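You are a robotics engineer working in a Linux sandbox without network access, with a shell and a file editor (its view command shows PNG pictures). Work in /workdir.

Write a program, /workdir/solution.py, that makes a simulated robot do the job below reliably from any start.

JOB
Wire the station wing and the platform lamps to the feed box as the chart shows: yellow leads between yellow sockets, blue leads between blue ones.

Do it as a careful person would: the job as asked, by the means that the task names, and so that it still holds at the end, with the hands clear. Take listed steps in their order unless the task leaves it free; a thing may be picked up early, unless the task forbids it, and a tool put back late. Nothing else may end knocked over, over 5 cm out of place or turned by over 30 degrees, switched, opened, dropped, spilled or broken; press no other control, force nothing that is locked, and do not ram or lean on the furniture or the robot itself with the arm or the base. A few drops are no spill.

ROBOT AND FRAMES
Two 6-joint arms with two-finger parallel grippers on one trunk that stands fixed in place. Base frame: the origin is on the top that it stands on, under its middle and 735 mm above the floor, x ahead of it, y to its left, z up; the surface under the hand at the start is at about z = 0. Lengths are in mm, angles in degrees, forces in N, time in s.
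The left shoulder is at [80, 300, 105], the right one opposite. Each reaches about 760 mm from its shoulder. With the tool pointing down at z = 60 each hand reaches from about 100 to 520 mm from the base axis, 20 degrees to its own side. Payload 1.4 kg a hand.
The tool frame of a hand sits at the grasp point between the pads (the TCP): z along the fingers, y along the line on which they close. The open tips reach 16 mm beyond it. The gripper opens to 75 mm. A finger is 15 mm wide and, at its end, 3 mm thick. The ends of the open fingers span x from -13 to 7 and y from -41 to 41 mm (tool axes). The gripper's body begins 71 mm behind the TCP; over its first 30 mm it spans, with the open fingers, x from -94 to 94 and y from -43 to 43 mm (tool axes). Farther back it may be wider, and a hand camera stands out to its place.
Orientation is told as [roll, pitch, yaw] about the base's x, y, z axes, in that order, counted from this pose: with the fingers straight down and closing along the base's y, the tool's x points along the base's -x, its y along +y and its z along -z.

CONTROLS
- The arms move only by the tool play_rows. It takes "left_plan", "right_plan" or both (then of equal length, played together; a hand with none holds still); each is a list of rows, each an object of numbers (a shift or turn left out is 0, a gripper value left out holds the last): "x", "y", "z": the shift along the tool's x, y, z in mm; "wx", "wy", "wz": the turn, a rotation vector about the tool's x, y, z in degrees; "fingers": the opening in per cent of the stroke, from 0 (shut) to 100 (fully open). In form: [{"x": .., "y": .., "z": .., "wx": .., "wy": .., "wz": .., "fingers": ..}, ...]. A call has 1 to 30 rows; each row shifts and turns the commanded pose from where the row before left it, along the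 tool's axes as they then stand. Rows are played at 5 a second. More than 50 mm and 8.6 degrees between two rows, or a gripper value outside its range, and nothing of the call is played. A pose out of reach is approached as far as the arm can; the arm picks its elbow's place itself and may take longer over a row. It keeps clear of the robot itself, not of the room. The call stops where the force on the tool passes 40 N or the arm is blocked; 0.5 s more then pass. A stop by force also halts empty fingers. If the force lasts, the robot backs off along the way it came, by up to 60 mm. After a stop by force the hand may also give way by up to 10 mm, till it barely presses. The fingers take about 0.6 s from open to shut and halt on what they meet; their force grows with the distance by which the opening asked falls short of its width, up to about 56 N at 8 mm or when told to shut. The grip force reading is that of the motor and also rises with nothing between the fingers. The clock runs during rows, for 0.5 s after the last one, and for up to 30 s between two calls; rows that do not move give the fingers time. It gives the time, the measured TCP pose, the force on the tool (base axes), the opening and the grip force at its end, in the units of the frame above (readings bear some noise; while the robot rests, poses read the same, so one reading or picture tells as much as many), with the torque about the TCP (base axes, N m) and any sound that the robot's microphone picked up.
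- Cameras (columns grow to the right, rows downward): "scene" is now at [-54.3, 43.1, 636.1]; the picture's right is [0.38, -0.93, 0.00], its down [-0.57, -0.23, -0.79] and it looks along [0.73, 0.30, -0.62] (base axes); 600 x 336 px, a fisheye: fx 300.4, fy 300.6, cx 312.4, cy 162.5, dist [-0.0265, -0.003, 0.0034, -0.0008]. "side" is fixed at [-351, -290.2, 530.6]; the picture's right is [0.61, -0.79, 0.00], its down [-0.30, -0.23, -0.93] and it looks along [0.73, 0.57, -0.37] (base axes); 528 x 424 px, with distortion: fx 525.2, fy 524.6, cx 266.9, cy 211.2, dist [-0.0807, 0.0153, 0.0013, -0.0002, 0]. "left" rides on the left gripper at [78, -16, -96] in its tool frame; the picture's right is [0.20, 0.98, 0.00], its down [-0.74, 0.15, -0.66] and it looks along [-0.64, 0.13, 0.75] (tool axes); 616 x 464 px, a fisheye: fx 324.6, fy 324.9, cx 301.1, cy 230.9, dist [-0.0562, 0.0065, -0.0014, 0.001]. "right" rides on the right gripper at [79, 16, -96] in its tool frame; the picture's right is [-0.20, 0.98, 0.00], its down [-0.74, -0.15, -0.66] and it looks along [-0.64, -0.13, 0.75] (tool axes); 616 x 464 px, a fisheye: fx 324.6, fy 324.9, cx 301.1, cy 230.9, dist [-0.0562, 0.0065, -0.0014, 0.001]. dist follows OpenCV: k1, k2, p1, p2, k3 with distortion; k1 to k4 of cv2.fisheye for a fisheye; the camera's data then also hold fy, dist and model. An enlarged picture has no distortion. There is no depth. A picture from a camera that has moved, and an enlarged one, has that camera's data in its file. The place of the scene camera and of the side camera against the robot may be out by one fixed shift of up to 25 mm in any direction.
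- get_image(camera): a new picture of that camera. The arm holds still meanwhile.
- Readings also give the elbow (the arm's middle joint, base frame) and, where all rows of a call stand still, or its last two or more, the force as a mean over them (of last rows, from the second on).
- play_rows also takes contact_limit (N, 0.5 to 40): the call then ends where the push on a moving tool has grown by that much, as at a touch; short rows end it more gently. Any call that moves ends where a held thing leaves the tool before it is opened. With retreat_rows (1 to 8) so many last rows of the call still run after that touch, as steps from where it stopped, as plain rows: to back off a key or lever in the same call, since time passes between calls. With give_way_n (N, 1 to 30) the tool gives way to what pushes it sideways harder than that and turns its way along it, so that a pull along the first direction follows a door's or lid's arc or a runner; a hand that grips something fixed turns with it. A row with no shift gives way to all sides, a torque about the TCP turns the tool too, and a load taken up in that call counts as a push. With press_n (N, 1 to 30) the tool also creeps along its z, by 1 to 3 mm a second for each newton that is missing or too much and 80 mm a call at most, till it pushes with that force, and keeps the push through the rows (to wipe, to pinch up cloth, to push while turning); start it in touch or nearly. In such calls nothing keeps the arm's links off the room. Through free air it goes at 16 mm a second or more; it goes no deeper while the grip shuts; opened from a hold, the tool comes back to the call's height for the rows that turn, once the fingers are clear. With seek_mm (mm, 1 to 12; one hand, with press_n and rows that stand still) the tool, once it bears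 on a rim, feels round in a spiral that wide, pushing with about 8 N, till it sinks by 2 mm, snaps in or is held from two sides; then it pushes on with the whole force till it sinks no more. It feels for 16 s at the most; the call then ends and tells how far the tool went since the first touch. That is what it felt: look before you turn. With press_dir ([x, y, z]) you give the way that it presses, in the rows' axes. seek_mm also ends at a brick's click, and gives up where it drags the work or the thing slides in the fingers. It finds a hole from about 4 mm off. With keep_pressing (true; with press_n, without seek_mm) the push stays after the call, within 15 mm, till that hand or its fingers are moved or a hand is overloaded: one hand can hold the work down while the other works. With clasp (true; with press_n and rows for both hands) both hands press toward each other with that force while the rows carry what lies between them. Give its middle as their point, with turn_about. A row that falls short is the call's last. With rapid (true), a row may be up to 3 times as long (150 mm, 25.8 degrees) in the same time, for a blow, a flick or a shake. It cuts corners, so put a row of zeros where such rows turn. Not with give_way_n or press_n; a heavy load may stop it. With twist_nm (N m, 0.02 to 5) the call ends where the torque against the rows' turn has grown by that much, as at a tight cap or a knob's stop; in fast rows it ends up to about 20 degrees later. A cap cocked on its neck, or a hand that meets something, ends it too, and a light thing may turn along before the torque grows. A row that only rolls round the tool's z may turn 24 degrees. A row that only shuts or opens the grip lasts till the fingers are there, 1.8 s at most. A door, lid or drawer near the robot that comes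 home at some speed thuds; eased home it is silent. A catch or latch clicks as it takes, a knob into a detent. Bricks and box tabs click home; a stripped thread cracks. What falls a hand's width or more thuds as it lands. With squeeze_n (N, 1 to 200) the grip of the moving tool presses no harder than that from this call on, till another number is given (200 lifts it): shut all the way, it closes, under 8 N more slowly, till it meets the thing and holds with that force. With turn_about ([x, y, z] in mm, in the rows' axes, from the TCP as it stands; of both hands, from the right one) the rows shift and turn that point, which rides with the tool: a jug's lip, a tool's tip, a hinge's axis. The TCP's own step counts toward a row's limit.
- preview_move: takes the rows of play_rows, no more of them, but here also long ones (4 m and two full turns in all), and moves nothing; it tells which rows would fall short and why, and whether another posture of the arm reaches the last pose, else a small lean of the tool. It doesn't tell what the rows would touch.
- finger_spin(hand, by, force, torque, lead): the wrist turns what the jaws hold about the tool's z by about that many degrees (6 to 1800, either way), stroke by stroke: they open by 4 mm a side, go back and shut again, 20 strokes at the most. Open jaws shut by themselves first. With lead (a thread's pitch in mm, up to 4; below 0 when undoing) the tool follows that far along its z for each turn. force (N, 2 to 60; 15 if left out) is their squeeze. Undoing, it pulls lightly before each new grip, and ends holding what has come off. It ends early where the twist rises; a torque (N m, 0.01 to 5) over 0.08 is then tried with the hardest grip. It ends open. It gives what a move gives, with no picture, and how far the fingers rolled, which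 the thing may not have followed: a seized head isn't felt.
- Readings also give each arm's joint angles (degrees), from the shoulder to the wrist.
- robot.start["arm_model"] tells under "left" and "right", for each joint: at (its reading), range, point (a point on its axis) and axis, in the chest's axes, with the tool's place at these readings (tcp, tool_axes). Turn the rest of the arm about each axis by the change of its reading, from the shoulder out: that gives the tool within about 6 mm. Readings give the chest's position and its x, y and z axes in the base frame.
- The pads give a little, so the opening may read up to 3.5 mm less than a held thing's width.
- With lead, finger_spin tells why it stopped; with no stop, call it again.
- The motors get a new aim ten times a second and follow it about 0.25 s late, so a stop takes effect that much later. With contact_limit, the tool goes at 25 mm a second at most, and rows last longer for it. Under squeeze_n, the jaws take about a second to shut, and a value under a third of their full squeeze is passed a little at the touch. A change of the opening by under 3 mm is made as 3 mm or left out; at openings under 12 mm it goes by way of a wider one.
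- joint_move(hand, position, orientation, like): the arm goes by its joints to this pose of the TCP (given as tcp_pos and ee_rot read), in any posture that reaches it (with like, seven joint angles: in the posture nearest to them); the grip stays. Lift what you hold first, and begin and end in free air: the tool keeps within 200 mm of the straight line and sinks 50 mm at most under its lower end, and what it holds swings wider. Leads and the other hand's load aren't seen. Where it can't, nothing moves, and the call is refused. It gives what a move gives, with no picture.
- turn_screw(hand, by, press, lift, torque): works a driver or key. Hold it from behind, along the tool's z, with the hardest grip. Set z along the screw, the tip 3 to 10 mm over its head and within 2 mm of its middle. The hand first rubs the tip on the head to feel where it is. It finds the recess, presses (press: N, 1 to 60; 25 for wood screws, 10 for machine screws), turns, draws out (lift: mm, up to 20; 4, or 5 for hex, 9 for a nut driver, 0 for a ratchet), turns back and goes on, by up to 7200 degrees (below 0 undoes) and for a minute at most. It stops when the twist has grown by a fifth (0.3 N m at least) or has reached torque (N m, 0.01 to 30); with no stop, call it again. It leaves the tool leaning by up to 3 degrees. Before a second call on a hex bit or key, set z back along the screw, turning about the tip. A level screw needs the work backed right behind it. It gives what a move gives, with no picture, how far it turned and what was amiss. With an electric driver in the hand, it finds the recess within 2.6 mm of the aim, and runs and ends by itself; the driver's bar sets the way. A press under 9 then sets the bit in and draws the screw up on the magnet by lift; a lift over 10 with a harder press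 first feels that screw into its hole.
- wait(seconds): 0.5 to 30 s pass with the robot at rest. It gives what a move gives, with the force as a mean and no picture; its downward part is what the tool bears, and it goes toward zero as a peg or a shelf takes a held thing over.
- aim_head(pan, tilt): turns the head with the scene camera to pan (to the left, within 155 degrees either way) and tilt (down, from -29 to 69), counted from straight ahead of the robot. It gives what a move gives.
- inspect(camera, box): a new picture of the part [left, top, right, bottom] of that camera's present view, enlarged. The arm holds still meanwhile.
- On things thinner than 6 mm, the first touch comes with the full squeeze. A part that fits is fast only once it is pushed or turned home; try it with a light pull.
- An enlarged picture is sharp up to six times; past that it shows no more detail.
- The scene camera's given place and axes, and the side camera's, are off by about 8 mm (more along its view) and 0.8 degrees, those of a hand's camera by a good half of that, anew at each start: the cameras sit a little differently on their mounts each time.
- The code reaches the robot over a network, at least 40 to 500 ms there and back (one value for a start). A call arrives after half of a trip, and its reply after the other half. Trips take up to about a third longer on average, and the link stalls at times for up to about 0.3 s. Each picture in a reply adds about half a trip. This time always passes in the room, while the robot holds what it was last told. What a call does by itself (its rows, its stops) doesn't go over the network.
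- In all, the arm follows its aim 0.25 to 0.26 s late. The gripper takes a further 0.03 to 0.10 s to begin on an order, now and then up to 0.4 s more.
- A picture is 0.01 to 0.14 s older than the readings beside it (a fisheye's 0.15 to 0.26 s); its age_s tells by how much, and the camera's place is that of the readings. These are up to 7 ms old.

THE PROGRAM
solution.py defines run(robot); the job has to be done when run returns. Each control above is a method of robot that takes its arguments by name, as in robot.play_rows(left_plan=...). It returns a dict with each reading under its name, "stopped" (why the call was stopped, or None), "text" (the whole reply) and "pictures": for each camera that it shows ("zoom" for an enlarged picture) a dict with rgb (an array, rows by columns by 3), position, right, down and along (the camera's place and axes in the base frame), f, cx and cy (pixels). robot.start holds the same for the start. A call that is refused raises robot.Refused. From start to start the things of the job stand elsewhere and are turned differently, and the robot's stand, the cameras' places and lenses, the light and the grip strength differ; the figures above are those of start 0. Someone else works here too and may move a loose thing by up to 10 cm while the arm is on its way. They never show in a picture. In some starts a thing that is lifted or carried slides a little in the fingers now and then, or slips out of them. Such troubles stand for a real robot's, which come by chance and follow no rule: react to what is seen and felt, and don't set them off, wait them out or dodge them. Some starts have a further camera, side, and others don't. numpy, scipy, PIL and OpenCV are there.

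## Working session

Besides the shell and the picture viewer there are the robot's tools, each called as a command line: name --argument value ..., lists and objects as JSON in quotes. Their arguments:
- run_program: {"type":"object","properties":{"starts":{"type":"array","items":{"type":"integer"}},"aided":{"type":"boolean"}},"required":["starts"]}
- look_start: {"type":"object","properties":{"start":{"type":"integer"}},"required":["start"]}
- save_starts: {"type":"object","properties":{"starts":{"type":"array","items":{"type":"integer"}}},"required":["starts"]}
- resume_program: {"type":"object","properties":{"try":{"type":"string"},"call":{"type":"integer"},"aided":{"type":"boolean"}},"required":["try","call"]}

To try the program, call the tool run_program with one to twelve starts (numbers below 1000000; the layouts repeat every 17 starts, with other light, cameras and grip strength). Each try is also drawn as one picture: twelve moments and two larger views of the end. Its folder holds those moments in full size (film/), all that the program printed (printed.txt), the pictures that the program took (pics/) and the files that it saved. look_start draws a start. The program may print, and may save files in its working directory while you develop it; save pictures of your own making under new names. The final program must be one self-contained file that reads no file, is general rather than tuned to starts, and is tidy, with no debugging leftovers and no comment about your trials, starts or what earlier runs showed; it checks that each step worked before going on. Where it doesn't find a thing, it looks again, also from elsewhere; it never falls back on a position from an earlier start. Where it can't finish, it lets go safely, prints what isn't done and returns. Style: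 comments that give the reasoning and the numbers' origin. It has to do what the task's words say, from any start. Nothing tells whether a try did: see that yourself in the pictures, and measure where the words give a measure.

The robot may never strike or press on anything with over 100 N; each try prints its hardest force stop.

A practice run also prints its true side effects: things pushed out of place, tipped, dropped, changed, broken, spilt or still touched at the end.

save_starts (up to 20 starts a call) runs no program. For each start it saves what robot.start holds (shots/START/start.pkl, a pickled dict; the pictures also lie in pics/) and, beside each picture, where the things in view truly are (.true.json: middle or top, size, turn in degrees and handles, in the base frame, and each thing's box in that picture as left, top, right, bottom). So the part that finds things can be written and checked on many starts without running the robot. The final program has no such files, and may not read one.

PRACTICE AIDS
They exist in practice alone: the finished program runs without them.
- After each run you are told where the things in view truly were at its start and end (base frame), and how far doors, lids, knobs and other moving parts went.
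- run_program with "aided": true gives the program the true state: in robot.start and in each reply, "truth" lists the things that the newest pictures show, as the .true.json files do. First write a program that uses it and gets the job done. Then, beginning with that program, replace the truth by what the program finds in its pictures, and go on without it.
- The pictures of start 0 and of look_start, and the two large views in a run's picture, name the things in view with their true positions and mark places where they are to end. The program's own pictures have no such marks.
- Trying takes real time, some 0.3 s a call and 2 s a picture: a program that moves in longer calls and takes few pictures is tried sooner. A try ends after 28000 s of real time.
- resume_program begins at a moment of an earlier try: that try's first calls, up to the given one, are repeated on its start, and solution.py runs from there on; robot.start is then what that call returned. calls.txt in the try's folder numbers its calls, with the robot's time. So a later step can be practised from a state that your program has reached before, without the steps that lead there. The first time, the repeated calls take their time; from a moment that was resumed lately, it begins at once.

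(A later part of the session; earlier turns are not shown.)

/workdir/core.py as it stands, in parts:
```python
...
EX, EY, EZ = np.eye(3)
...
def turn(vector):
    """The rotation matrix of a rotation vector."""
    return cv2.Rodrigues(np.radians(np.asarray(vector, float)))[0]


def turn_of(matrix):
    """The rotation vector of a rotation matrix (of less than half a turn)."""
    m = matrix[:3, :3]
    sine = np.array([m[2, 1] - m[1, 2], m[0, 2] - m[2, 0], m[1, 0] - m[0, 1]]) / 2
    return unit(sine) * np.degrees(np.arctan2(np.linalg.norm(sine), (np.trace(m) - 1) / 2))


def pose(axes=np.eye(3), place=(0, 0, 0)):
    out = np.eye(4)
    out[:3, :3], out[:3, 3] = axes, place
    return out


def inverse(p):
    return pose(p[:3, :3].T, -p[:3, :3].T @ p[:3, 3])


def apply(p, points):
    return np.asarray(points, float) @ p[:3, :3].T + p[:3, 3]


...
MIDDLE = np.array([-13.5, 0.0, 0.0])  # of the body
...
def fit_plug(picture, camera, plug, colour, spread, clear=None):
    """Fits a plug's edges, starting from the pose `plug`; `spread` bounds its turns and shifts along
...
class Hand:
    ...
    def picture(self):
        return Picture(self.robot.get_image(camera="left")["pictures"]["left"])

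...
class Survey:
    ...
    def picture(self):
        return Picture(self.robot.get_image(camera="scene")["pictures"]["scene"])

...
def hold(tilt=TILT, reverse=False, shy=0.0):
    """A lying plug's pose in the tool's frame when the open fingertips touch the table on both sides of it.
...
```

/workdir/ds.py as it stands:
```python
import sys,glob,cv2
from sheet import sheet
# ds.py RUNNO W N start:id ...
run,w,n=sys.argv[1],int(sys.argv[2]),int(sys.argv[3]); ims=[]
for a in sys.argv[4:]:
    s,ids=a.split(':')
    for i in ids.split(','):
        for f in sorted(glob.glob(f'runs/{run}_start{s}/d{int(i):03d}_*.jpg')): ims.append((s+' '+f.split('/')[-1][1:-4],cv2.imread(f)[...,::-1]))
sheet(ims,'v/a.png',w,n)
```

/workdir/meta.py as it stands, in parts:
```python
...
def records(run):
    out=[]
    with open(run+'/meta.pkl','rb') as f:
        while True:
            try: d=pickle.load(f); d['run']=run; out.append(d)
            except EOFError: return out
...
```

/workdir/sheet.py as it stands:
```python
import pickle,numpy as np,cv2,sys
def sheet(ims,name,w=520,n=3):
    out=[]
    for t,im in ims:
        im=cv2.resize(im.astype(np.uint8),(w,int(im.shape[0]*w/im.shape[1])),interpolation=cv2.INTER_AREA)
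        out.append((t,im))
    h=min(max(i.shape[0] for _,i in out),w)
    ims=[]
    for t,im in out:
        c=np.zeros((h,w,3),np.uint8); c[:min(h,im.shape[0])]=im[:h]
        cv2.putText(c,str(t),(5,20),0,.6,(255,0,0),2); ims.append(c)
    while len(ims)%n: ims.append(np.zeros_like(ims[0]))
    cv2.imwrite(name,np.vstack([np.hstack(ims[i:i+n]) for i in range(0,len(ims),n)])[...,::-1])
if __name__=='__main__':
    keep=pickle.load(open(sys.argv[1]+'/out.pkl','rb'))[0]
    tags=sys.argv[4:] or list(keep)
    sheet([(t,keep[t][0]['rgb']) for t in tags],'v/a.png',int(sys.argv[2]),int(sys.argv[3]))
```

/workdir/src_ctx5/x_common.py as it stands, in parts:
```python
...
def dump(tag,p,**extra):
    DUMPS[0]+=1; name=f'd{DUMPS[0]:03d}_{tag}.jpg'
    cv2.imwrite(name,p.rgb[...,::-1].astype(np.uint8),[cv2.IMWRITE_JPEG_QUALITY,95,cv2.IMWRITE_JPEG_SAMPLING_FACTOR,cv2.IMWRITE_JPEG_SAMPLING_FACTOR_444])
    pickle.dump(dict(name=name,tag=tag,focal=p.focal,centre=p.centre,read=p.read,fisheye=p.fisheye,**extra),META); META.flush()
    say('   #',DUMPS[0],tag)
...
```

View /workdir/v/a.png

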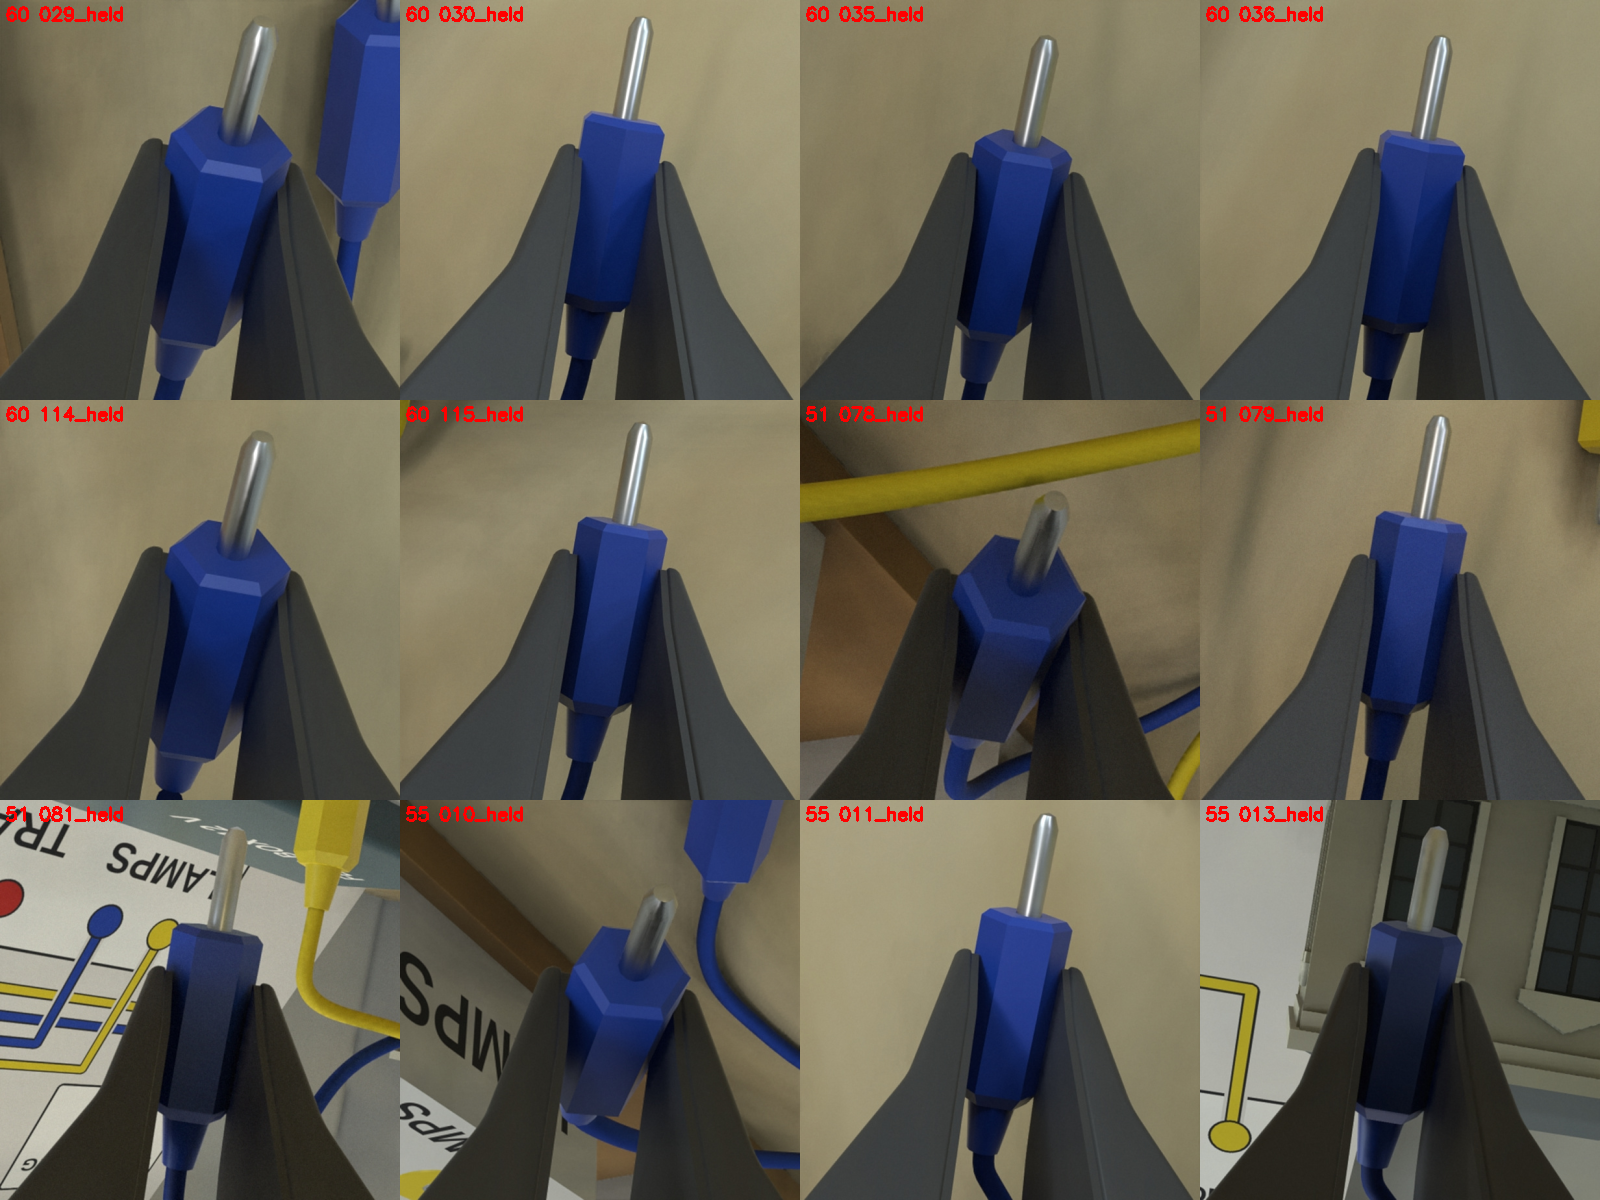

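```bash
cd /workdir && cat > piv.py <<'EOF'
import sys,re
for d in sys.argv[1:]:
    L=[re.sub(r'\s+',' ',l.strip()).replace('. ',' ').replace('.]',']').replace('[ ','[') for l in open(d+'/log.txt')]
    for i,s in enumerate(L):
        if s.startswith('REGRIP'):
            blk=L[i:i+9]
            g=lambda k:next((b[len(k)+1:] for b in blk if b.startswith(k)),'')
            print(d[-2:],s[10:],'| down',g('down')[:4],g('down').split(' ',1)[-1],'| piv',re.sub(r'(\.\d)\d',r'\1',g('pivoted')),'|',g('held'))
EOF
python3 piv.py runs/020_start{60,51,55,49} | cut -c1-200
```

```text
60 [-130 -120 6] 89 | down -0.5 [-4.0, 1.2, 12.8] | piv [2.2 0.1 -0.9 1.8 0.9 6.1] 12.4 [-1.0, 0.5, 6.4] | [1 3 -0] [-1.4 -0.5 0.3] 0.89 11.8
60 [-90 40 6] -63 | down -0.8 [-3.5, 0.8, 5.9] | piv [-0.6 -0.6 0.4 1.5 -0.2 7.2] 12.4 [-5.1, -2.1, 1.7] | [28 -7 2] [1.3 -0.3 0.7] 0.77 10.3
60 [-90 0 6] -71 | down -1.7 [1.1, 1.4, 7.6] | piv [-0.6 -0.9 0.7 0.9 1.4 8.0] 12.3 [-3.2, -0.4, 2.5] | [32 -10 3] [-1.2 -1.2 -5.4] 0.7 10.4
60 [-170 0 6] -83 | down -1.1 [-1.9, 1.8, 7.7] | piv [-0.4 -0.0 0.6 0.5 -0.5 6.8] 12.3 [-2.6, 0.0, 2.5] | [1 1 0] [-1.3 -0.2 0.2] 0.92 11.8
60 [-90 -20 6] -79 | down -1.2 [-0.6, 1.5, 7.3] | piv [-0.9 -0.4 0.5 1.6 -0.7 7.2] 12.3 [-4.2, -0.3, 1.7] | [32 -9 3] [-2.7 -1.3 -5.3] 0.64 10.4
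60 [-90 -40 6] -81 | down -1.5 [-1.6, 1.4, 7.6] | piv [-0.2 -0.8 0.8 2.9 1.0 7.0] 12.3 [-4.1, 0.4, 2.4] | [36 -10 4] [-2.6 -1 -5 ] 0.69 10.6
60 [-90 -60 6] -91 | down -1.1 [0.3, 0.8, 7.5] | piv [-0.3 -0.7 0.7 3.6 0.0 7.1] 12.2 [-2.5, 0.7, 3.3] | [28 1 -0] [-3.8 -0.2 0.6] 0.79 10.3
60 [-190 20 6] -78 | down -1.1 [-2.0, 1.1, 8.1] | piv [-0.3 -0.8 0.6 2.1 -0.1 6.9] 12.3 [-2.0, -0.7, 2.6] | [-1 1 0] [-0.8 -0.3 0 ] 0.93 11.8
60 [-70 120 6] -45 | down -1.3 [-2.6, 1.2, 5.1] | piv [-0.0 -1.1 0.7 0.7 -0.5 9.7] 12.2 [-6.3, -2.3, 2.1] | [-1 -9 0] [0.7 -0.3 0 ] 0.89 11.8
60 [-90 120 6] -42 | down -0.0 [0.0, 0.3, 1.1] | piv [-0.1 -0.9 0.7 0.9 -0.9 7.5] 12.2 [-3.3, -1.7, 1.0] | [3 -2 -0] [-2.3 -0.3 -1.9] 0.56 11.2
60 [-230 -20 6] 123 | down 1.18 [-3.4, -4.3, 11.2] | piv [2.2 1.9 -0.9 -0.4 -1.0 5.2] 12.2 [0.5, -1.9, 2.1] | [0 3 -0] [-3.5 -0.2 -0 ] 0.91 11.8
60 [-130 -120 6] 96 | down -0.2 [-1.5, 1.1, 15.4] | piv [2.0 0.3 -0.9 3.7 -3.8 5.4] 12.3 [-3.0, 2.7, 5.6] | [11 -3 0] [1.1 -0.3 0.3] 0.81 11.6
51 [-190 180 6] -26 | down 0.51 [-1.6, 0.3, 4.7] | piv [0.5 -0.7 0.0 -0.2 2.1 5.2] 11.9 [-4.0, -4.0, 0.4] | [-1 1 0] [1.7 -0.1 -2.4] 0.77 9.9
51 [-150 -40 6] 125 | down -2.2 [-2.1, 1.0, 8.2] | piv [0.6 0.8 -0.3 -0.7 -0.6 5.1] 12.3 [-2.6, 1.4, 3.0] | [-1 -1 0] [-2.8 0.2 2.4] 0.89 11.9
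51 [-110 20 6] -63 | down -1.0 [-1.7, 1.3, 6.2] | piv [-0.4 -0.5 -0.0 -0.7 1.6 6.8] 12.3 [-4.5, -1.7, 1.9] | [-1 1 1] [-0.6 0.2 -0.7] 0.92 11.4
51 [-110 80 6] -50 | down -0.7 [-3.5, 0.1, 4.8] | piv [0.0 -1 0.3 -0.6 2.9 6.9] 12.3 [-4.1, -2.2, 1.2] | [-1 0 1] [-1.7 0.1 -2.2] 0.92 11.2
51 [-70 0 6] -66 | down -1.2 [-1.2, -0.6, 5.9] | piv [-0.2 -1.2 0.5 -0.3 4.4 7.5] 12.3 [-4.9, -0.7, 0.9] | [-3 -2 -0] [1.5 0 1.1] 0.66 11.4
51 [-130 -40 6] -84 | down 2.12 [-2.4, -0.8, 7.9] | piv [-0.1 -1.0 0.3 0.8 4.1 4.2] 12.3 [-3.8, -0.3, 0.3] | [30 -5 2] [2.4 -0.1 0.1] 0.81 10.1
51 [-130 -60 6] -90 | down 0.29 [-3.6, 2.2, 10.0] | piv [-0.3 -0.4 -0.0 1.0 2.4 4.4 ] 11.0 [-4.0, 0.2, 0.5] | [32 -4 2] [-3.3 -0.1 1.2] 0.76 10.3
51 [-190 -60 6] 130 | down 0.68 [-1.9, -1.7, 6.4] | piv [1.3 1.1 0.2 -1.9 3.6 4.8] 12.1 [3.9, -1.7, 2.0] | [0 2 0] [-5.3 -0.2 0.7] 0.93 11.9
51 [-150 -60 6] 129 | down 0.13 [-2.1, -1.0, 4.8] | piv [1.1 1.3 0.2 -1.3 2.6 5.0] 12.1 [3.8, -1.2, 2.3] | [1 1 0] [-3.6 -0.1 0.8] 0.93 11.9
51 [-130 -60 6] 116 | down -0.6 [-3.7, 0.3, 8.0] | piv [0.7 0.4 0.1 0.4 0.1 6.0] 12.3 [-0.8, 2.2, 1.9] | [30 2 -0] [-4.8 -0.1 1.3] 0.62 10.1
51 [-170 -80 6] 117 | down 0.14 [-2.3, -1.1, 6.1] | piv [1.8 1.1 0.0 -0.7 4.3 4.2] 12.1 [3.2, -0.5, 0.1] | [33 3 -0] [-2.4 -0.1 1.7] 0.62 11.2
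55 [-130 20 6] -108 | down 0.49 [-4.6, -2.4, 16.4] | piv [-0.3 0.1 -0.0 0.3 0.3 4.5] 12.5 [-1.8, -2.0, 2.6] | [-2 -1 -1] [1.8 -0.8 1 ] 0.64 11.9
55 [-130 -60 6] 113 | down -0.4 [-3.5, -0.2, 15.8] | piv [0.9 0.6 -0.4 0.1 -1.8 4.9] 12.5 [-1.1, -0.2, 2.0] | [0 2 -1] [-0.9 -0.7 0.8] 0.87 11.9
55 [-130 -20 6] -92 | down 0.21 [-1.8, 2.5, 15.0] | piv [-1.3 0.2 0.3 0.7 0.6 6.5] 12.2 [-2.5, 0.1, 4.3] | [-4 2 -1] [-3.9 -0.7 -1.9] 0.85 11.9
55 [-230 100 6] -95 | down 0.42 [0.3, 2.1, 12.7] | piv [-0.2 0.2 0.0 0.5 1.9 6.7] 12.2 [-1.8, -1.7, 4.0] | [0 1 -0] [-4.8 -0.6 0.4] 0.9 11.9
55 [-130 -60 6] -114 | down -0.3 [0.4, 2.9, 14.4] | piv [-0.8 0.5 0.1 0.5 2.0 6.8] 12.2 [-1.9, 0.2, 4.6] | [2 -2 -1] [-2.2 -0.5 1.8] 0.72 11.9
55 [-170 -20 6] 76 | down 1.00 [0.3, -0.3, 8.0] | piv [2.2 0.1 0.2 -2.1 3.7 4.6] 12.2 [1.9, 0.2, 1.4] | [0 2 -0] [-4.8 -0.6 0.6] 0.9 11.9
55 [-170 0 6] 78 | down 1.70 [0.2, -3.0, 9.0] | piv [2.1 -0.2 -0.0 -0.8 4.4 3.9] 11.9 [2.6, 0.9, 1.0] | [1 2 -0] [-4.8 -0.6 0.8] 0.9 11.9
55 [-250 0 6] 82 | down 8.17 [-2.3, 0.1, -0.3] | piv [0.7 1.0 -0.6 23.5 1.9 8 ] 12.2 [2.1, 0.0, 0.2] | 
55 [-150 -80 6] -129 | down -0.2 [1.8, 3.7, 15.9] | piv [-0.7 1.0 0.2 0.4 1.4 6.4] 10.7 [-3.2, -0.4, 3.6] | [-3 -5 -1] [-3 -0.6 1.5] 0.51 11.6
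55 [-190 100 6] -96 | down -0.4 [-1.6, 1.8, 11.2] | piv [-0.6 0.2 0.1 0.2 1.2 6.9] 12.2 [-0.8, -1.9, 2.7] | [30 1 -0] [-1 -0.6 0.7] 0.8 10.1
55 [-110 40 6] -103 | down 5.75 [-4.2, -0.1, 15.1] | piv [-0.5 -0.2 0.5 1.0 2.9 6.2] 8.7 [-2.5, -1.9, 1.3] | 
55 [-130 0 6] -109 | down -0.6 [-0.2, 2.0, 11.0] | piv [-0.7 0.5 0.4 0.0 2.3 7.0] 12.2 [-3.3, -1.7, 2.6] | [-2 2 -0] [-3.2 -0.5 -0.6] 0.86 11.9
55 [-190 -40 6] 80 | down -0.0 [-1.6, -0.2, 19.3] | piv [1.5 0.2 -0.4 1.7 0.5 3.8] 12.5 [-2.0, 0.5, 4.6] | [1 2 -0] [-2.8 -0.6 0.9] 0.91 11.9
55 [-130 -80 6] 106 | down -0.7 [-3.7, 2.3, 15.7] | piv [0.9 -0.0 -0.7 2.0 -2.9 5.0] 11.0 [-2.8, 1.0, 3.7] | [-1 1 -0] [-0.3 -0.5 -0 ] 0.68 11.9
55 [-190 0 6] -141 | down -0.6 [2.1, 4.3, 16.0] | piv [-0.2 0.6 -0.1 2.0 0.5 6.9] 12.2 [-0.8, -1.2, 4.1] | [0 1 -0] [-2.1 -0.6 0.1] 0.89 11.9
49 [-190 -60 6] -90 | down -2.3 [-4.3, 0.9, 13.1] | piv [-0.4 0.2 0.2 0.4 2.1 4.1] 12.5 [-3.2, -1.1, 1.5] | [1 2 1] [-0.2 0.6 1.2] 0.88 11.6
49 [-170 -120 6] 102 | down 1.27 [-0.9, 0.0, 16.7] | piv [1.2 0.4 -0.4 2.1 -0.2 4.5] 12.2 [-1.7, 1.8, 3.2] | [1 2 -0] [-0.8 0.6 -1.8] 0.92 11.6
49 [-190 0 6] 108 | down -0.1 [-5.0, -1.0, 10.4] | piv [1.6 1.1 -0.5 0.2 0.5 6.3] 12.2 [-1.5, -0.5, 5.9] | [1 -6 0] [-1.3 0.5 1.1] 0.79 11.9
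49 [-90 0 6] -57 | down -0.1 [-4.0, 0.6, 6.6] | piv [-0.7 -0.6 0.2 1.3 2.0 6.0] 12.5 [-4.1, -0.7, 1.3] | [-2 1 -1] [-1.3 0.5 -2.2] 0.9 11.6
49 [-210 -20 6] 132 | down -0.0 [-3.5, -2.9, 12.9] | piv [0.8 1.2 -0.7 1.0 0.2 5.2] 12.5 [-1.8, 0.9, 1.6] | [0 -4 0] [-2.4 0.5 1.3] 0.72 11.9
49 [-250 160 6] 167 | down 0.03 [-4.9, -2.8, 4.2] | piv [0.8 0.4 -0.8 5.6 1.1 8.5] 12.2 [-4.7, -0.8, 1.1] | [1 -4 0] [0.2 0.4 0.4] 0.93 11.6
49 [-110 100 6] -44 | down -0.4 [-4.1, -0.4, 4.1] | piv [-0.1 -0.8 -0.0 1.4 2.3 7.1] 12.5 [-5.3, -3.1, 0.6] | [-0 1 -1] [-2.6 0.4 -2.9] 0.9 11.2
```

```bash
cd /workdir && cat > t24.py <<'EOF'
import sys,glob,time,pickle,core; from core import *; from meta import *
from multiprocessing import Pool
np.set_printoptions(precision=1,suppress=True,linewidth=200)
def clear(points): return (np.abs(points[:, 1]) < 4) | (points @ (0.83, 0, 0.56) > 16)
R=[d for r in sorted(glob.glob('runs/020_start*')) for d in records(r) if d['tag']=='held']
def desc(f): return np.r_[turn_of(inverse(hold())@f)[:2], (apply(inverse(hold())@f,MIDDLE)-MIDDLE)[[0,2]]]
def one(d):
    p=picture(d); best=(d['fit'],d['share']); t0=time.process_time(); n=0
    if d['share']<0.8:
      for shift,pivot,roll,up in product((0,-4,4),(0,-7,7,-15,15),(0,30),(0,-4)):
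        start=d['guess']@pose(turn(pivot*EY)@turn(roll*EX),(shift,0,up)); n+=1
        best=max(best,fit_plug(p,d['camera'],start,d['colour'],(10,8,2,4,2,3),clear),key=lambda f:f[1])
    return best,(time.process_time()-t0)/max(n,1)
if __name__=='__main__':
    print(len(R), np.percentile([d['share'] for d in R],[5,10,25,50,75]))
    with Pool(2) as P: out=P.map(one,R,4)
    pickle.dump([o[0] for o in out],open('held_ref.pkl','wb'))
    print('per fit',max(o[1] for o in out))
    for d,((f,s),_) in zip(R,out):
        a,b=desc(d['fit']),desc(f)
        if np.abs(a-b)[1:].max()>2 or s<0.62: print(d['run'][-2:],d['name'][1:4],d['colour'][0],round(d['share'],2),a,'->',round(s,2),b,d['width'])
EOF
export OMP_NUM_THREADS=1 OPENBLAS_NUM_THREADS=1; time python3 t24.py
```

```text
408 [0.6 0.7 0.8 0.8 0.9]
per fit 0.035887963816666674
49 030 b 0.74 [ 1.9  1.1 -1.2 -1.6] -> 0.76 [ 2.4 -2.2 -1.  -1.9] 11.6
49 039 b 0.65 [-8.7  7.4 -1.8 -0.6] -> 0.78 [ 2.7 -1.6 -1.3 -1.5] 11.6
51 079 b 0.66 [-3.3 -1.6  1.5  1.1] -> 0.89 [-2.7 -7.4  1.3  1. ] 11.4
51 095 b 0.56 [ 26.1 -28.   -2.3   1.1] -> 0.56 [ 26.1 -28.   -2.3   1.1] 10.3
51 096 b 0.76 [32.3 -4.5 -3.3  1.2] -> 0.79 [32.5 -1.8 -3.5 -0.3] 10.3
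51 140 y 0.62 [33.2  2.8 -2.4  1.7] -> 0.62 [33.2  2.8 -2.4  1.7] 11.2
55 011 b 0.64 [-1.6 -1.1  1.8  1. ] -> 0.89 [-1.  -9.9  1.7  1. ] 11.9
55 048 b 0.72 [ 1.8 -2.1 -2.2  1.8] -> 0.88 [ 1.6 -6.9 -2.7  1.5] 11.9
55 061 b 0.64 [-12.1   9.4  -7.3   0.1] -> 0.79 [-10.4   2.6  -6.9  -0.8] 11.6
55 086 b 0.51 [-2.5 -5.2 -3.   1.5] -> 0.51 [-2.5 -5.2 -3.   1.5] 11.6
55 088 b 0.45 [25.9 -2.8 -3.3  0.3] -> 0.49 [18.7 -2.7 -3.3  0.4] 11.6
55 126 b 0.39 [ -3.8 -45.2   4.4   3.7] -> 0.7 [ -0.1 -38.6   4.5  -3.5] 9.9
55 169 y 0.47 [ 16.9 -58.2   1.    1.4] -> 0.47 [ 16.9 -58.2   1.    1.4] 11.0
55 172 y 0.6 [-0.1  0.5 -0.2 -0.2] -> 0.61 [-0.1  0.6 -0.2 -0.2] 11.9
58 078 b 0.63 [-1.2 -3.9  0.8  0.8] -> 0.66 [-0.   1.2  0.4  0.3] 11.4
58 110 y 0.43 [29.5  2.9 -8.8 -0.1] -> 0.55 [ 0.1  4.  -8.9 -0.4] 11.8
58 124 y 0.53 [ 1.7  2.  -6.5 -0.7] -> 0.57 [ 2.   2.  -6.5 -0.6] 11.4
60 100 y 0.79 [-0.9  1.8 -0.8 -0.1] -> 0.82 [-0.3 -2.  -0.6  1. ] 11.8
60 109 b 0.56 [ 3.1  9.1 -4.8 -1.6] -> 0.86 [ 6.8  1.7 -2.1 -0.7] 11.7
60 123 b 0.56 [ 2.9 -2.3 -2.3 -1.9] -> 0.58 [33.  -2.4 -2.3 -1.8] 11.2
60 125 b 0.52 [34.6 -1.6 -2.3 -2. ] -> 0.55 [ 7.8 -1.7 -2.3 -2. ] 11.1
64 019 b 0.46 [  1.  -14.7  10.1  -2.9] -> 0.46 [  1.  -14.7  10.1  -2.9] 10.6
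64 113 b 0.78 [-1.1  1.2 -0.8 -1.1] -> 0.78 [-1.  -1.5 -0.7 -0. ] 11.4
64 122 b 0.58 [ -0.2 -58.1   2.9   2.9] -> 0.62 [ -0.1 -58.1   2.9   2.8] 11.2
64 123 b 0.3 [-1.  -0.7  1.8 -3.8] -> 0.37 [-0.7 13.4  1.8 -3.1] 10.1
64 125 b 0.33 [-0.4 13.5  1.9 -2.6] -> 0.34 [-0.2 13.6  1.9 -2.4] 10.1
64 126 b 0.42 [-3.2 -6.1  6.9 -5.8] -> 0.45 [-3.  -6.1  6.9 -5.1] 9.9
real	2m44.035s
user	5m17.761s
sys	0m0.295s
```

```bash
cd /workdir && python3 ds.py 020 400 4 64:18,19,122,123,126 55:86,88,126 51:95 58:110,124 60:123
```

```text
(no output)
```

View /workdir/v/a.png

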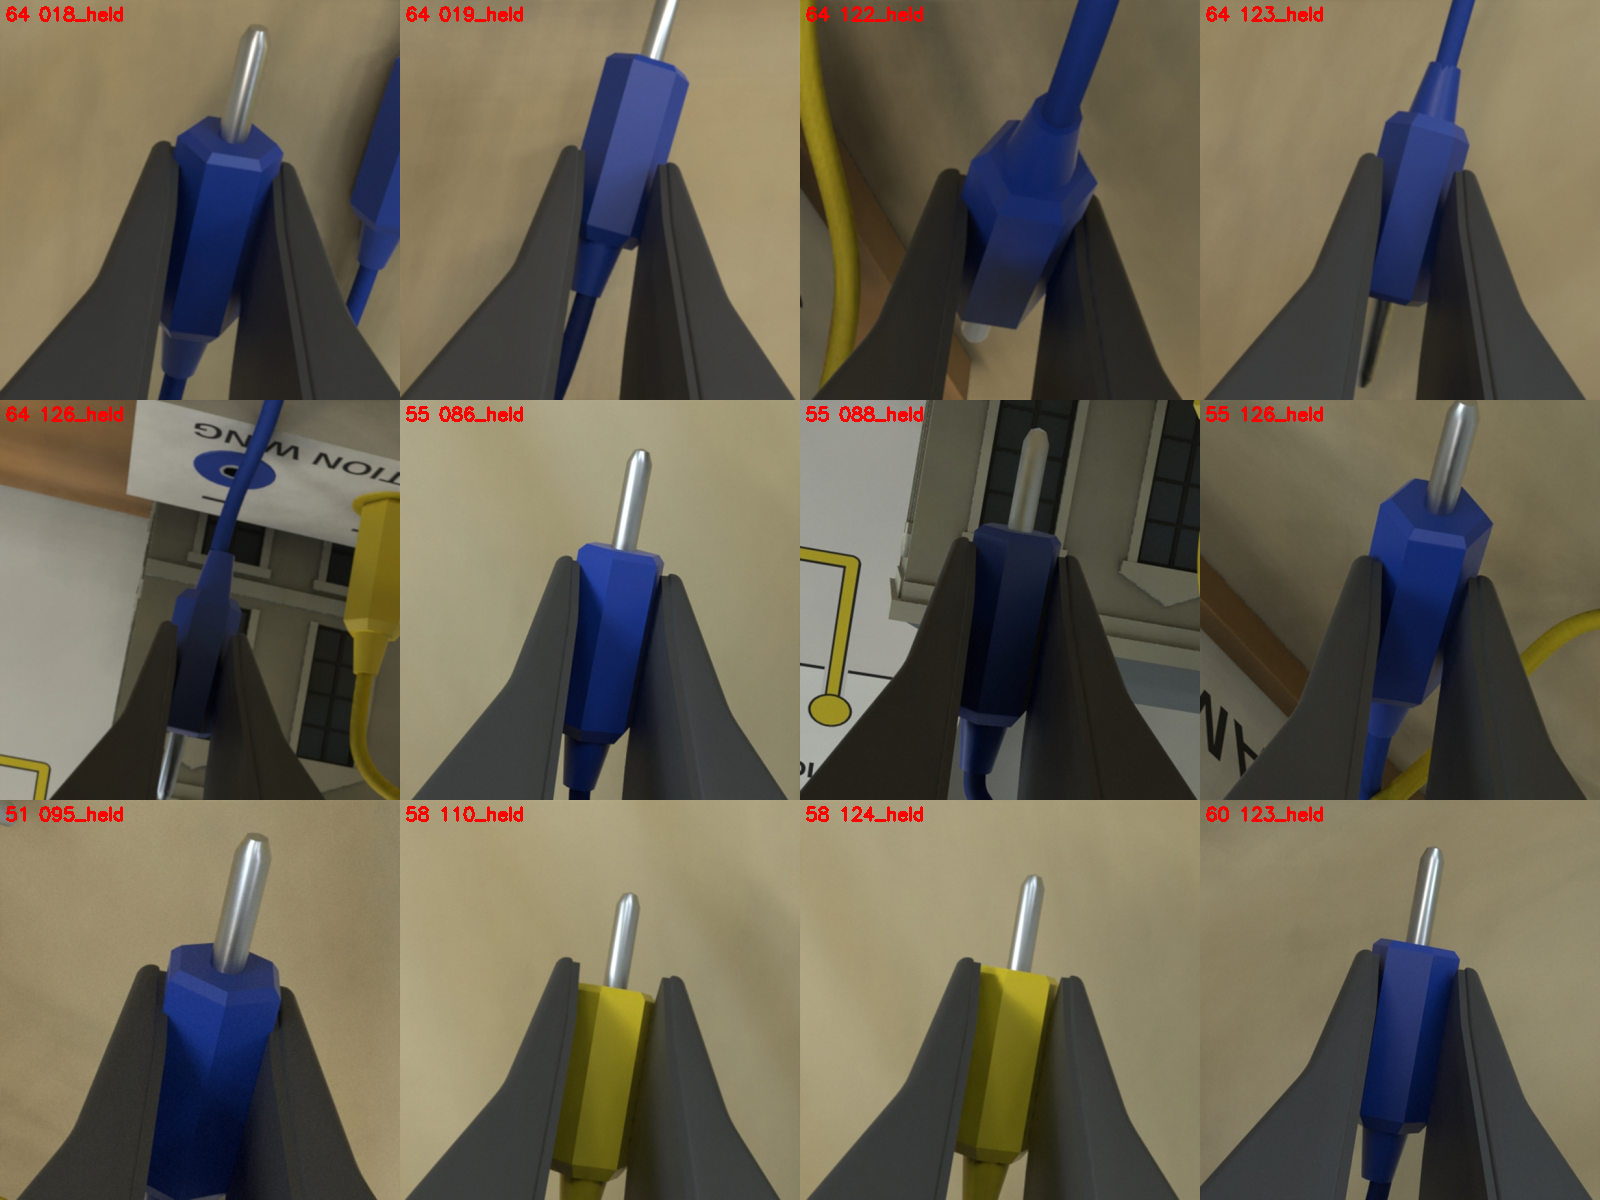

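```bash
cd /workdir && grep -n "PLUG\|lying\|look \|hover\|survey blue\| survey$" runs/020_start64/log.txt | sed -n '/258.2/,/280.2/p;/733.1/,$p' | cut -c1-130 | head -50; grep -n "PLUG\|lying\|look \|hover" runs/020_start49/log.txt | sed -n '/287.6/,/312.2/p' | cut -c1-130; grep -B14 "733.1" runs/020_start64/log.txt | cut -c1-120
```

```text
203:PLUG blue STATION WING [-66. 217.   6.] -68 (-25, False, 0) 10.8 258.2
204:  look 0 [-0.7 -0.  -0.3  2.9  3.9 -3.4] 0.1 9
205:  look 4 [-0.6  1.3  1.8 -0.  -8.9 -4.6] 0.24 24
207:  lying [-65.9 216.8   5.6] -67 [-0. -0.] 0.01 (30, -12, 0, 0)
208:   # 40 lying
210:  survey blue 0.99 0.68 [-107.  120.    6.] -53
211:  survey blue 0.98 0.9 [-93.  28.   5.] 115
212:  survey blue 0.97 0.76 [-66. 217.   6.] -68
220:   # 41 survey
223:PLUG yellow PLATFORM [ -57. -107.    5.] 130 (-25, False, 0) 7.1 280.2
580:PLUG blue STATION WING [-56. 202.   6.] -111 (-25, False, 0) 9.8 733.1
581:  look 0 [-0.  -0.1  0.4 -3.9 -2.8 -0.6] 0.86 136
583:  lying [-47.1 219.2   4.9] -115 [ 0. -1.] 0.72 (30, -12, 0, 0)
584:   # 119 lying
585:  lying [-44.7 220.2   5.1] -115 [ 0. -0.] 0.67 (30, -12, 0, 0)
586:   # 120 lying
587:  hover 0.7 -3.5 3.3
588:  lying [-44.1 220.4   5.2] -115 [ 0. -1.] 0.67 (30, -12, 0, 0)
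589:   # 121 lying
590:  hover -1.3 -0.6 1.0
602:  look 0 [-0.1 -0.2 -0.   0.5  0.6  1. ] 0.88 252
610:  survey blue 1.0 0.52 [-72. 224.   6.] 155
611:  survey blue 0.93 0.85 [-93.  27.   5.] 115
617:   # 127 survey
244:PLUG yellow PLATFORM [-130.  -50.    6.] 111 (34.0, False, 2) 14.3 287.6
245:  look 0 [-0.1 -0.4 -0.1 -0.5 -0.  -0.6] 0.71 325
247:  lying [-131.6  -47.6    4.4] 101 [-1. -1.] 0.24 (30, -12, 0, 0)
248:   # 54 lying
265:PLUG yellow STATION WING [-158.   90.    6.] -97 (5, False, 0) 18.4 312.2
  press 18 [-0.   4.9  5.3 15.2 -4.4  0.8] [-3.1 -0.6 18.9] [0.0, -0.2, -0.06] [  0.4   2.2  -0.7  -5.2  -3.3 -16.5]
  INSERTED True 727.2
  DEPTH -94.95 13.9 0.69 [(14, np.float64(0.55)), (14, np.float64(0.55)), (14, np.float64(0.69)), (10, np.float64(0.41))
   # 116 depth
  survey blue 0.98 0.89 [-93.  28.   5.] 115
  survey blue 0.96 0.87 [-51. 215.   5.] 65
  survey blue 0.66 0.55 [-56. 202.   6.] -111
  survey yellow 1.0 0.86 [ -89. -121.    5.] 137
  survey yellow 0.79 0.48 [ 30. 311.   5.] 76
  survey yellow 0.64 0.29 [ 47. 392.   6.] 30
  survey yellow 0.61 0.51 [-21. 293.   6.] 86
  survey yellow 0.61 0.46 [-33. 102.   6.] -153
   # 117 survey
    option blue STATION WING [-56. 202.   6.] -111 469 143 (-25, False, 0) 9.8
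PLUG blue STATION WING [-56. 202.   6.] -111 (-25, False, 0) 9.8 733.1
```

```bash
cd /workdir && python3 ds.py 020 520 3 64:39,40,117,127 49:53,54 && ls runs/020_start60/*survey* | tail -2
```

```text
runs/020_start60/d152_survey.jpg
runs/020_start60/d172_survey.jpg
```

View /workdir/v/a.png

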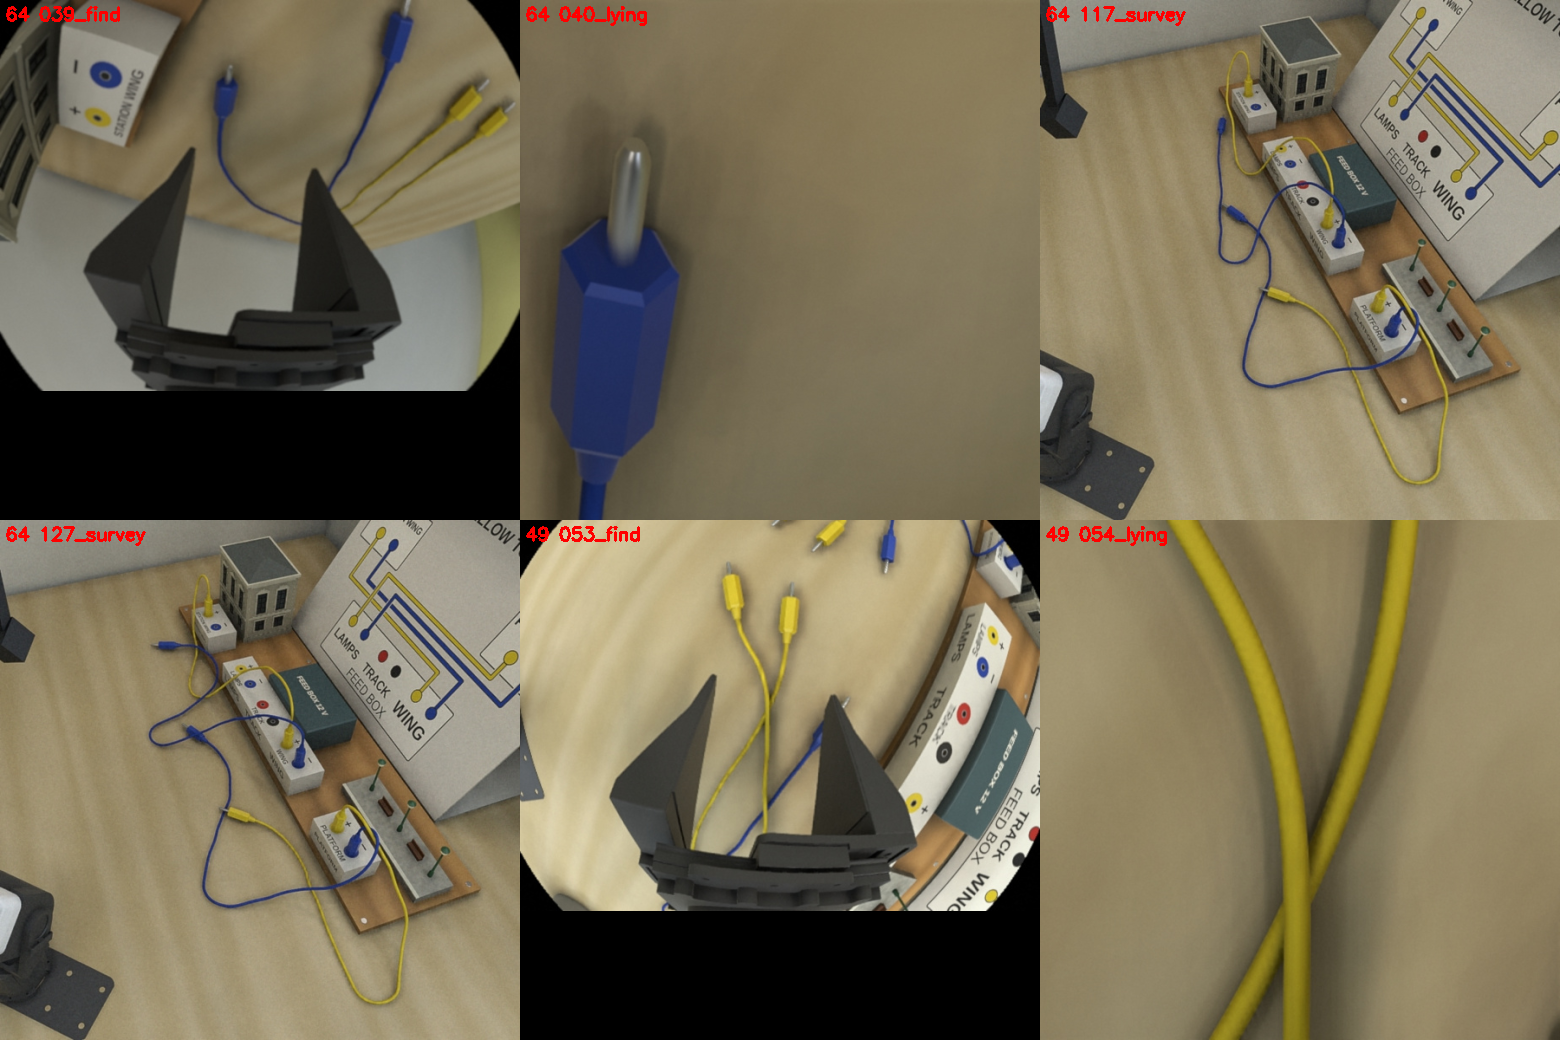

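```bash
cd /workdir && ls runs/020_start60 | sed -n '100,182p' | tr '\n' ' ' | sed 's/.jpg//g'; echo; ls runs/020_start49 | sed -n '1,18p' | tr '\n' ' '| sed 's/.jpg//g'; ls runs/020_start49 | grep depth | tail -8 | tr '\n' ' '
```

```text
d099_held d100_held d101_depth d102_survey d103_find d104_lying d105_lying d106_lying d107_held d108_aim d109_held d110_survey d111_find d112_lying d113_lying d114_held d115_held d116_survey d117_find d118_lying d119_lying d120_lying d121_lying d122_held d123_held d124_aim d125_held d126_held d127_held d128_held d129_held d130_depth d131_survey d132_find d133_lying d134_lying d135_lying d136_held d137_held d138_survey d139_find d140_lying d141_lying d142_lying d143_held d144_aim d145_held d146_held d147_held d148_held d149_held d150_held d151_depth d152_survey d153_find d154_lying d155_lying d156_lying d157_lying d158_held d159_held d160_aim d161_held d162_held d163_held d164_held d165_held d166_held d167_depth d168_seat d169_seat d170_seat d171_depth d172_survey d173_depth d174_depth d175_depth d176_depth d177_depth d178_depth d179_depth film film.png 
calls.txt d001_survey d002_find d003_lying d004_lying d005_lying d006_held d007_held d008_aim d009_held d010_held d011_held d012_held d013_held d014_held d015_held d016_depth d017_survey d139_depth.jpg d140_depth.jpg d141_depth.jpg d142_depth.jpg d143_depth.jpg d144_depth.jpg d145_depth.jpg d146_depth.jpg 
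```

```bash
cd /workdir && python3 ds.py 020 520 3 60:138,151,172 49:8,16,17
```

```text
(no output)
```

View /workdir/v/a.png

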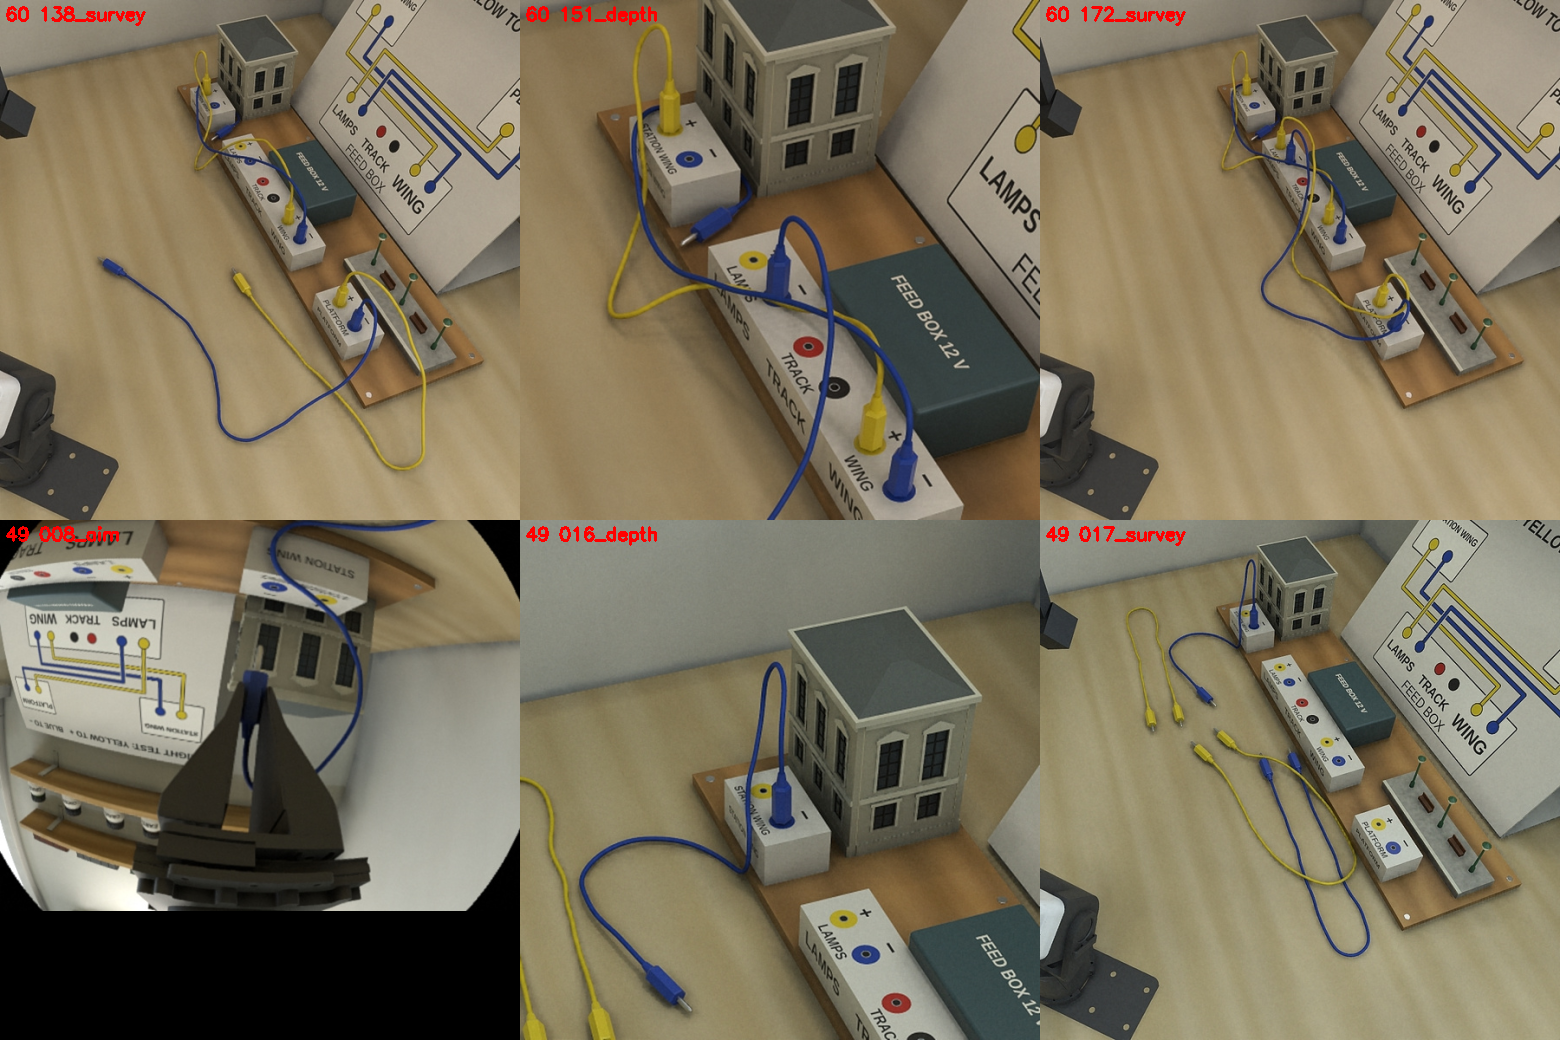

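```bash
cd /workdir && sed -n '/SOCKET 197.8/,/DEPTH/p' runs/020_start49/log.txt | grep -v "#" | cut -c1-170 | tail -16; echo; sed -n '/591.2/,/639.4/p' runs/020_start60/log.txt | grep -v "survey\|#" | cut -c1-150; grep -n "" runs/020_start60/calls.txt | awk -F't *= *' '1' | sed -n '1,3p'
```

```text
  socket tip [3.2 3.2 8.2] lean [-3.  -1.2] 0.83 256 [0.5, 0.4, 1.2]
  held [-0.  1.  1.] [ 1.5  0.2 -0.6] 0.7 11.6
  socket tip [2.4 0.3 5.6] lean [-2.2 -0.4] 0.84 262 [-1.1, 0.3, 1.6]
  held [-0.  1.  1.] [ 1.5  0.2 -0.7] 0.85 11.6
  socket tip [-1.7 -0.8 -0.3] lean [-1.6  0.3] 0.79 249 [-2.8, -0.8, 1.4]
  held [-0.  1.  1.] [ 1.5  0.2 -0.7] 0.73 11.6
  socket tip [-0.3 -0.4  4. ] lean [-2.4 -0. ] 0.82 260 [-1.7, 0.1, 0.4]
  press 8 [0.  3.7 2.3 4.4 3.4 0.3] [0.4 0.5 8. ] [-0.05, -0.07, 0.0] [ 0.3  0.5  0.4  0.2  1.7 -8.1]
  held [0. 1. 1.] [ 1.5  0.2 -0.5] 0.74 11.6
  socket tip [-0.6 -0.  -7.5] lean [-1.2  0.4] 0.71 223 [0.7, 0.1, 8.0]
  press 10 [0.1 5.  3.1 5.1 5.  0.4] [-0.3 -0.3 12. ] [-0.01, -0.05, 0.05] [ 0.1  0.1  0.2 -0.3  1.5 -1.9]
  press 12 [-0.   5.8  3.5  6.4  6.3  0.4] [-1.7 -1.4 14.3] [0.01, -0.08, 0.0] [-0.1  0.2  0.2 -0.9  1.1 -4.2]
  HEARD ['heard: snap'] 92.0
  press 14 [0.  6.6 3.6 8.1 7.2 0.3] [ 0.  -1.1 16.7] [0.0, -0.08, -0.03] [-0.2  0.3  0.3 -1.6  1.2 -7.4]
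  INSERTED True 96.4
  DEPTH 197.8 12.5 0.75 [(13, np.float64(0.74)), (13, np.float64(0.74)), (13, np.float64(0.73)), (13, np.float64(0.75)), (12, np.float64(0.61)), (13, np.float64(0.74)), (

PLUG blue STATION WING [-86. -54.   6.] -80 (34.0, False, 0) 12.3 591.2
  look 0 [-0.1  0.2  0.1  0.2  0.9  0.3] 0.76 249
  lying [-85.1 -53.8   5. ] -80 [0. 7.] 0.8 (0, 0, 0, 0)
  lying [-84.9 -55.7   5.1] -80 [0. 7.] 0.86 (0, 0, 0, 0)
  hover -0.5 2.5 -1.4
  lying [-84.7 -55.8   5.3] -80 [0. 7.] 0.88 (0, 0, 0, 0)
  hover 1.7 0.5 -0.9
  landed [ 3.04  0.58 -0.38] [-1.6, 0.7, 5.9]
  grip 11.6 610.6
  held [-5.  2. -0.] [-2.1 -0.4 -0.7] 0.57 11.7
  SOCKET 197.8 0
  look 0 [-0.  -0.  -0.1 -0.6 -0.5  0.2] 0.88 239
  held [ 3.  9. -1.] [-4.8 -0.8 -1.6] 0.56 11.7
TROUBLE the plug has slid in the fingers
    option blue STATION WING [-99. -50.   6.] -72 635 4 (34.0, False, 0) 15.5
    option blue WING [-75. 119.   6.] -105 442 19 (-5, False, 0) 20.0
PLUG blue WING [-75. 119.   6.] -105 (-5, False, 0) 20.0 639.4
1:1 0.8 s play_rows
2:2 3.9 s play_rows
3:3 5.1 s aim_head
```

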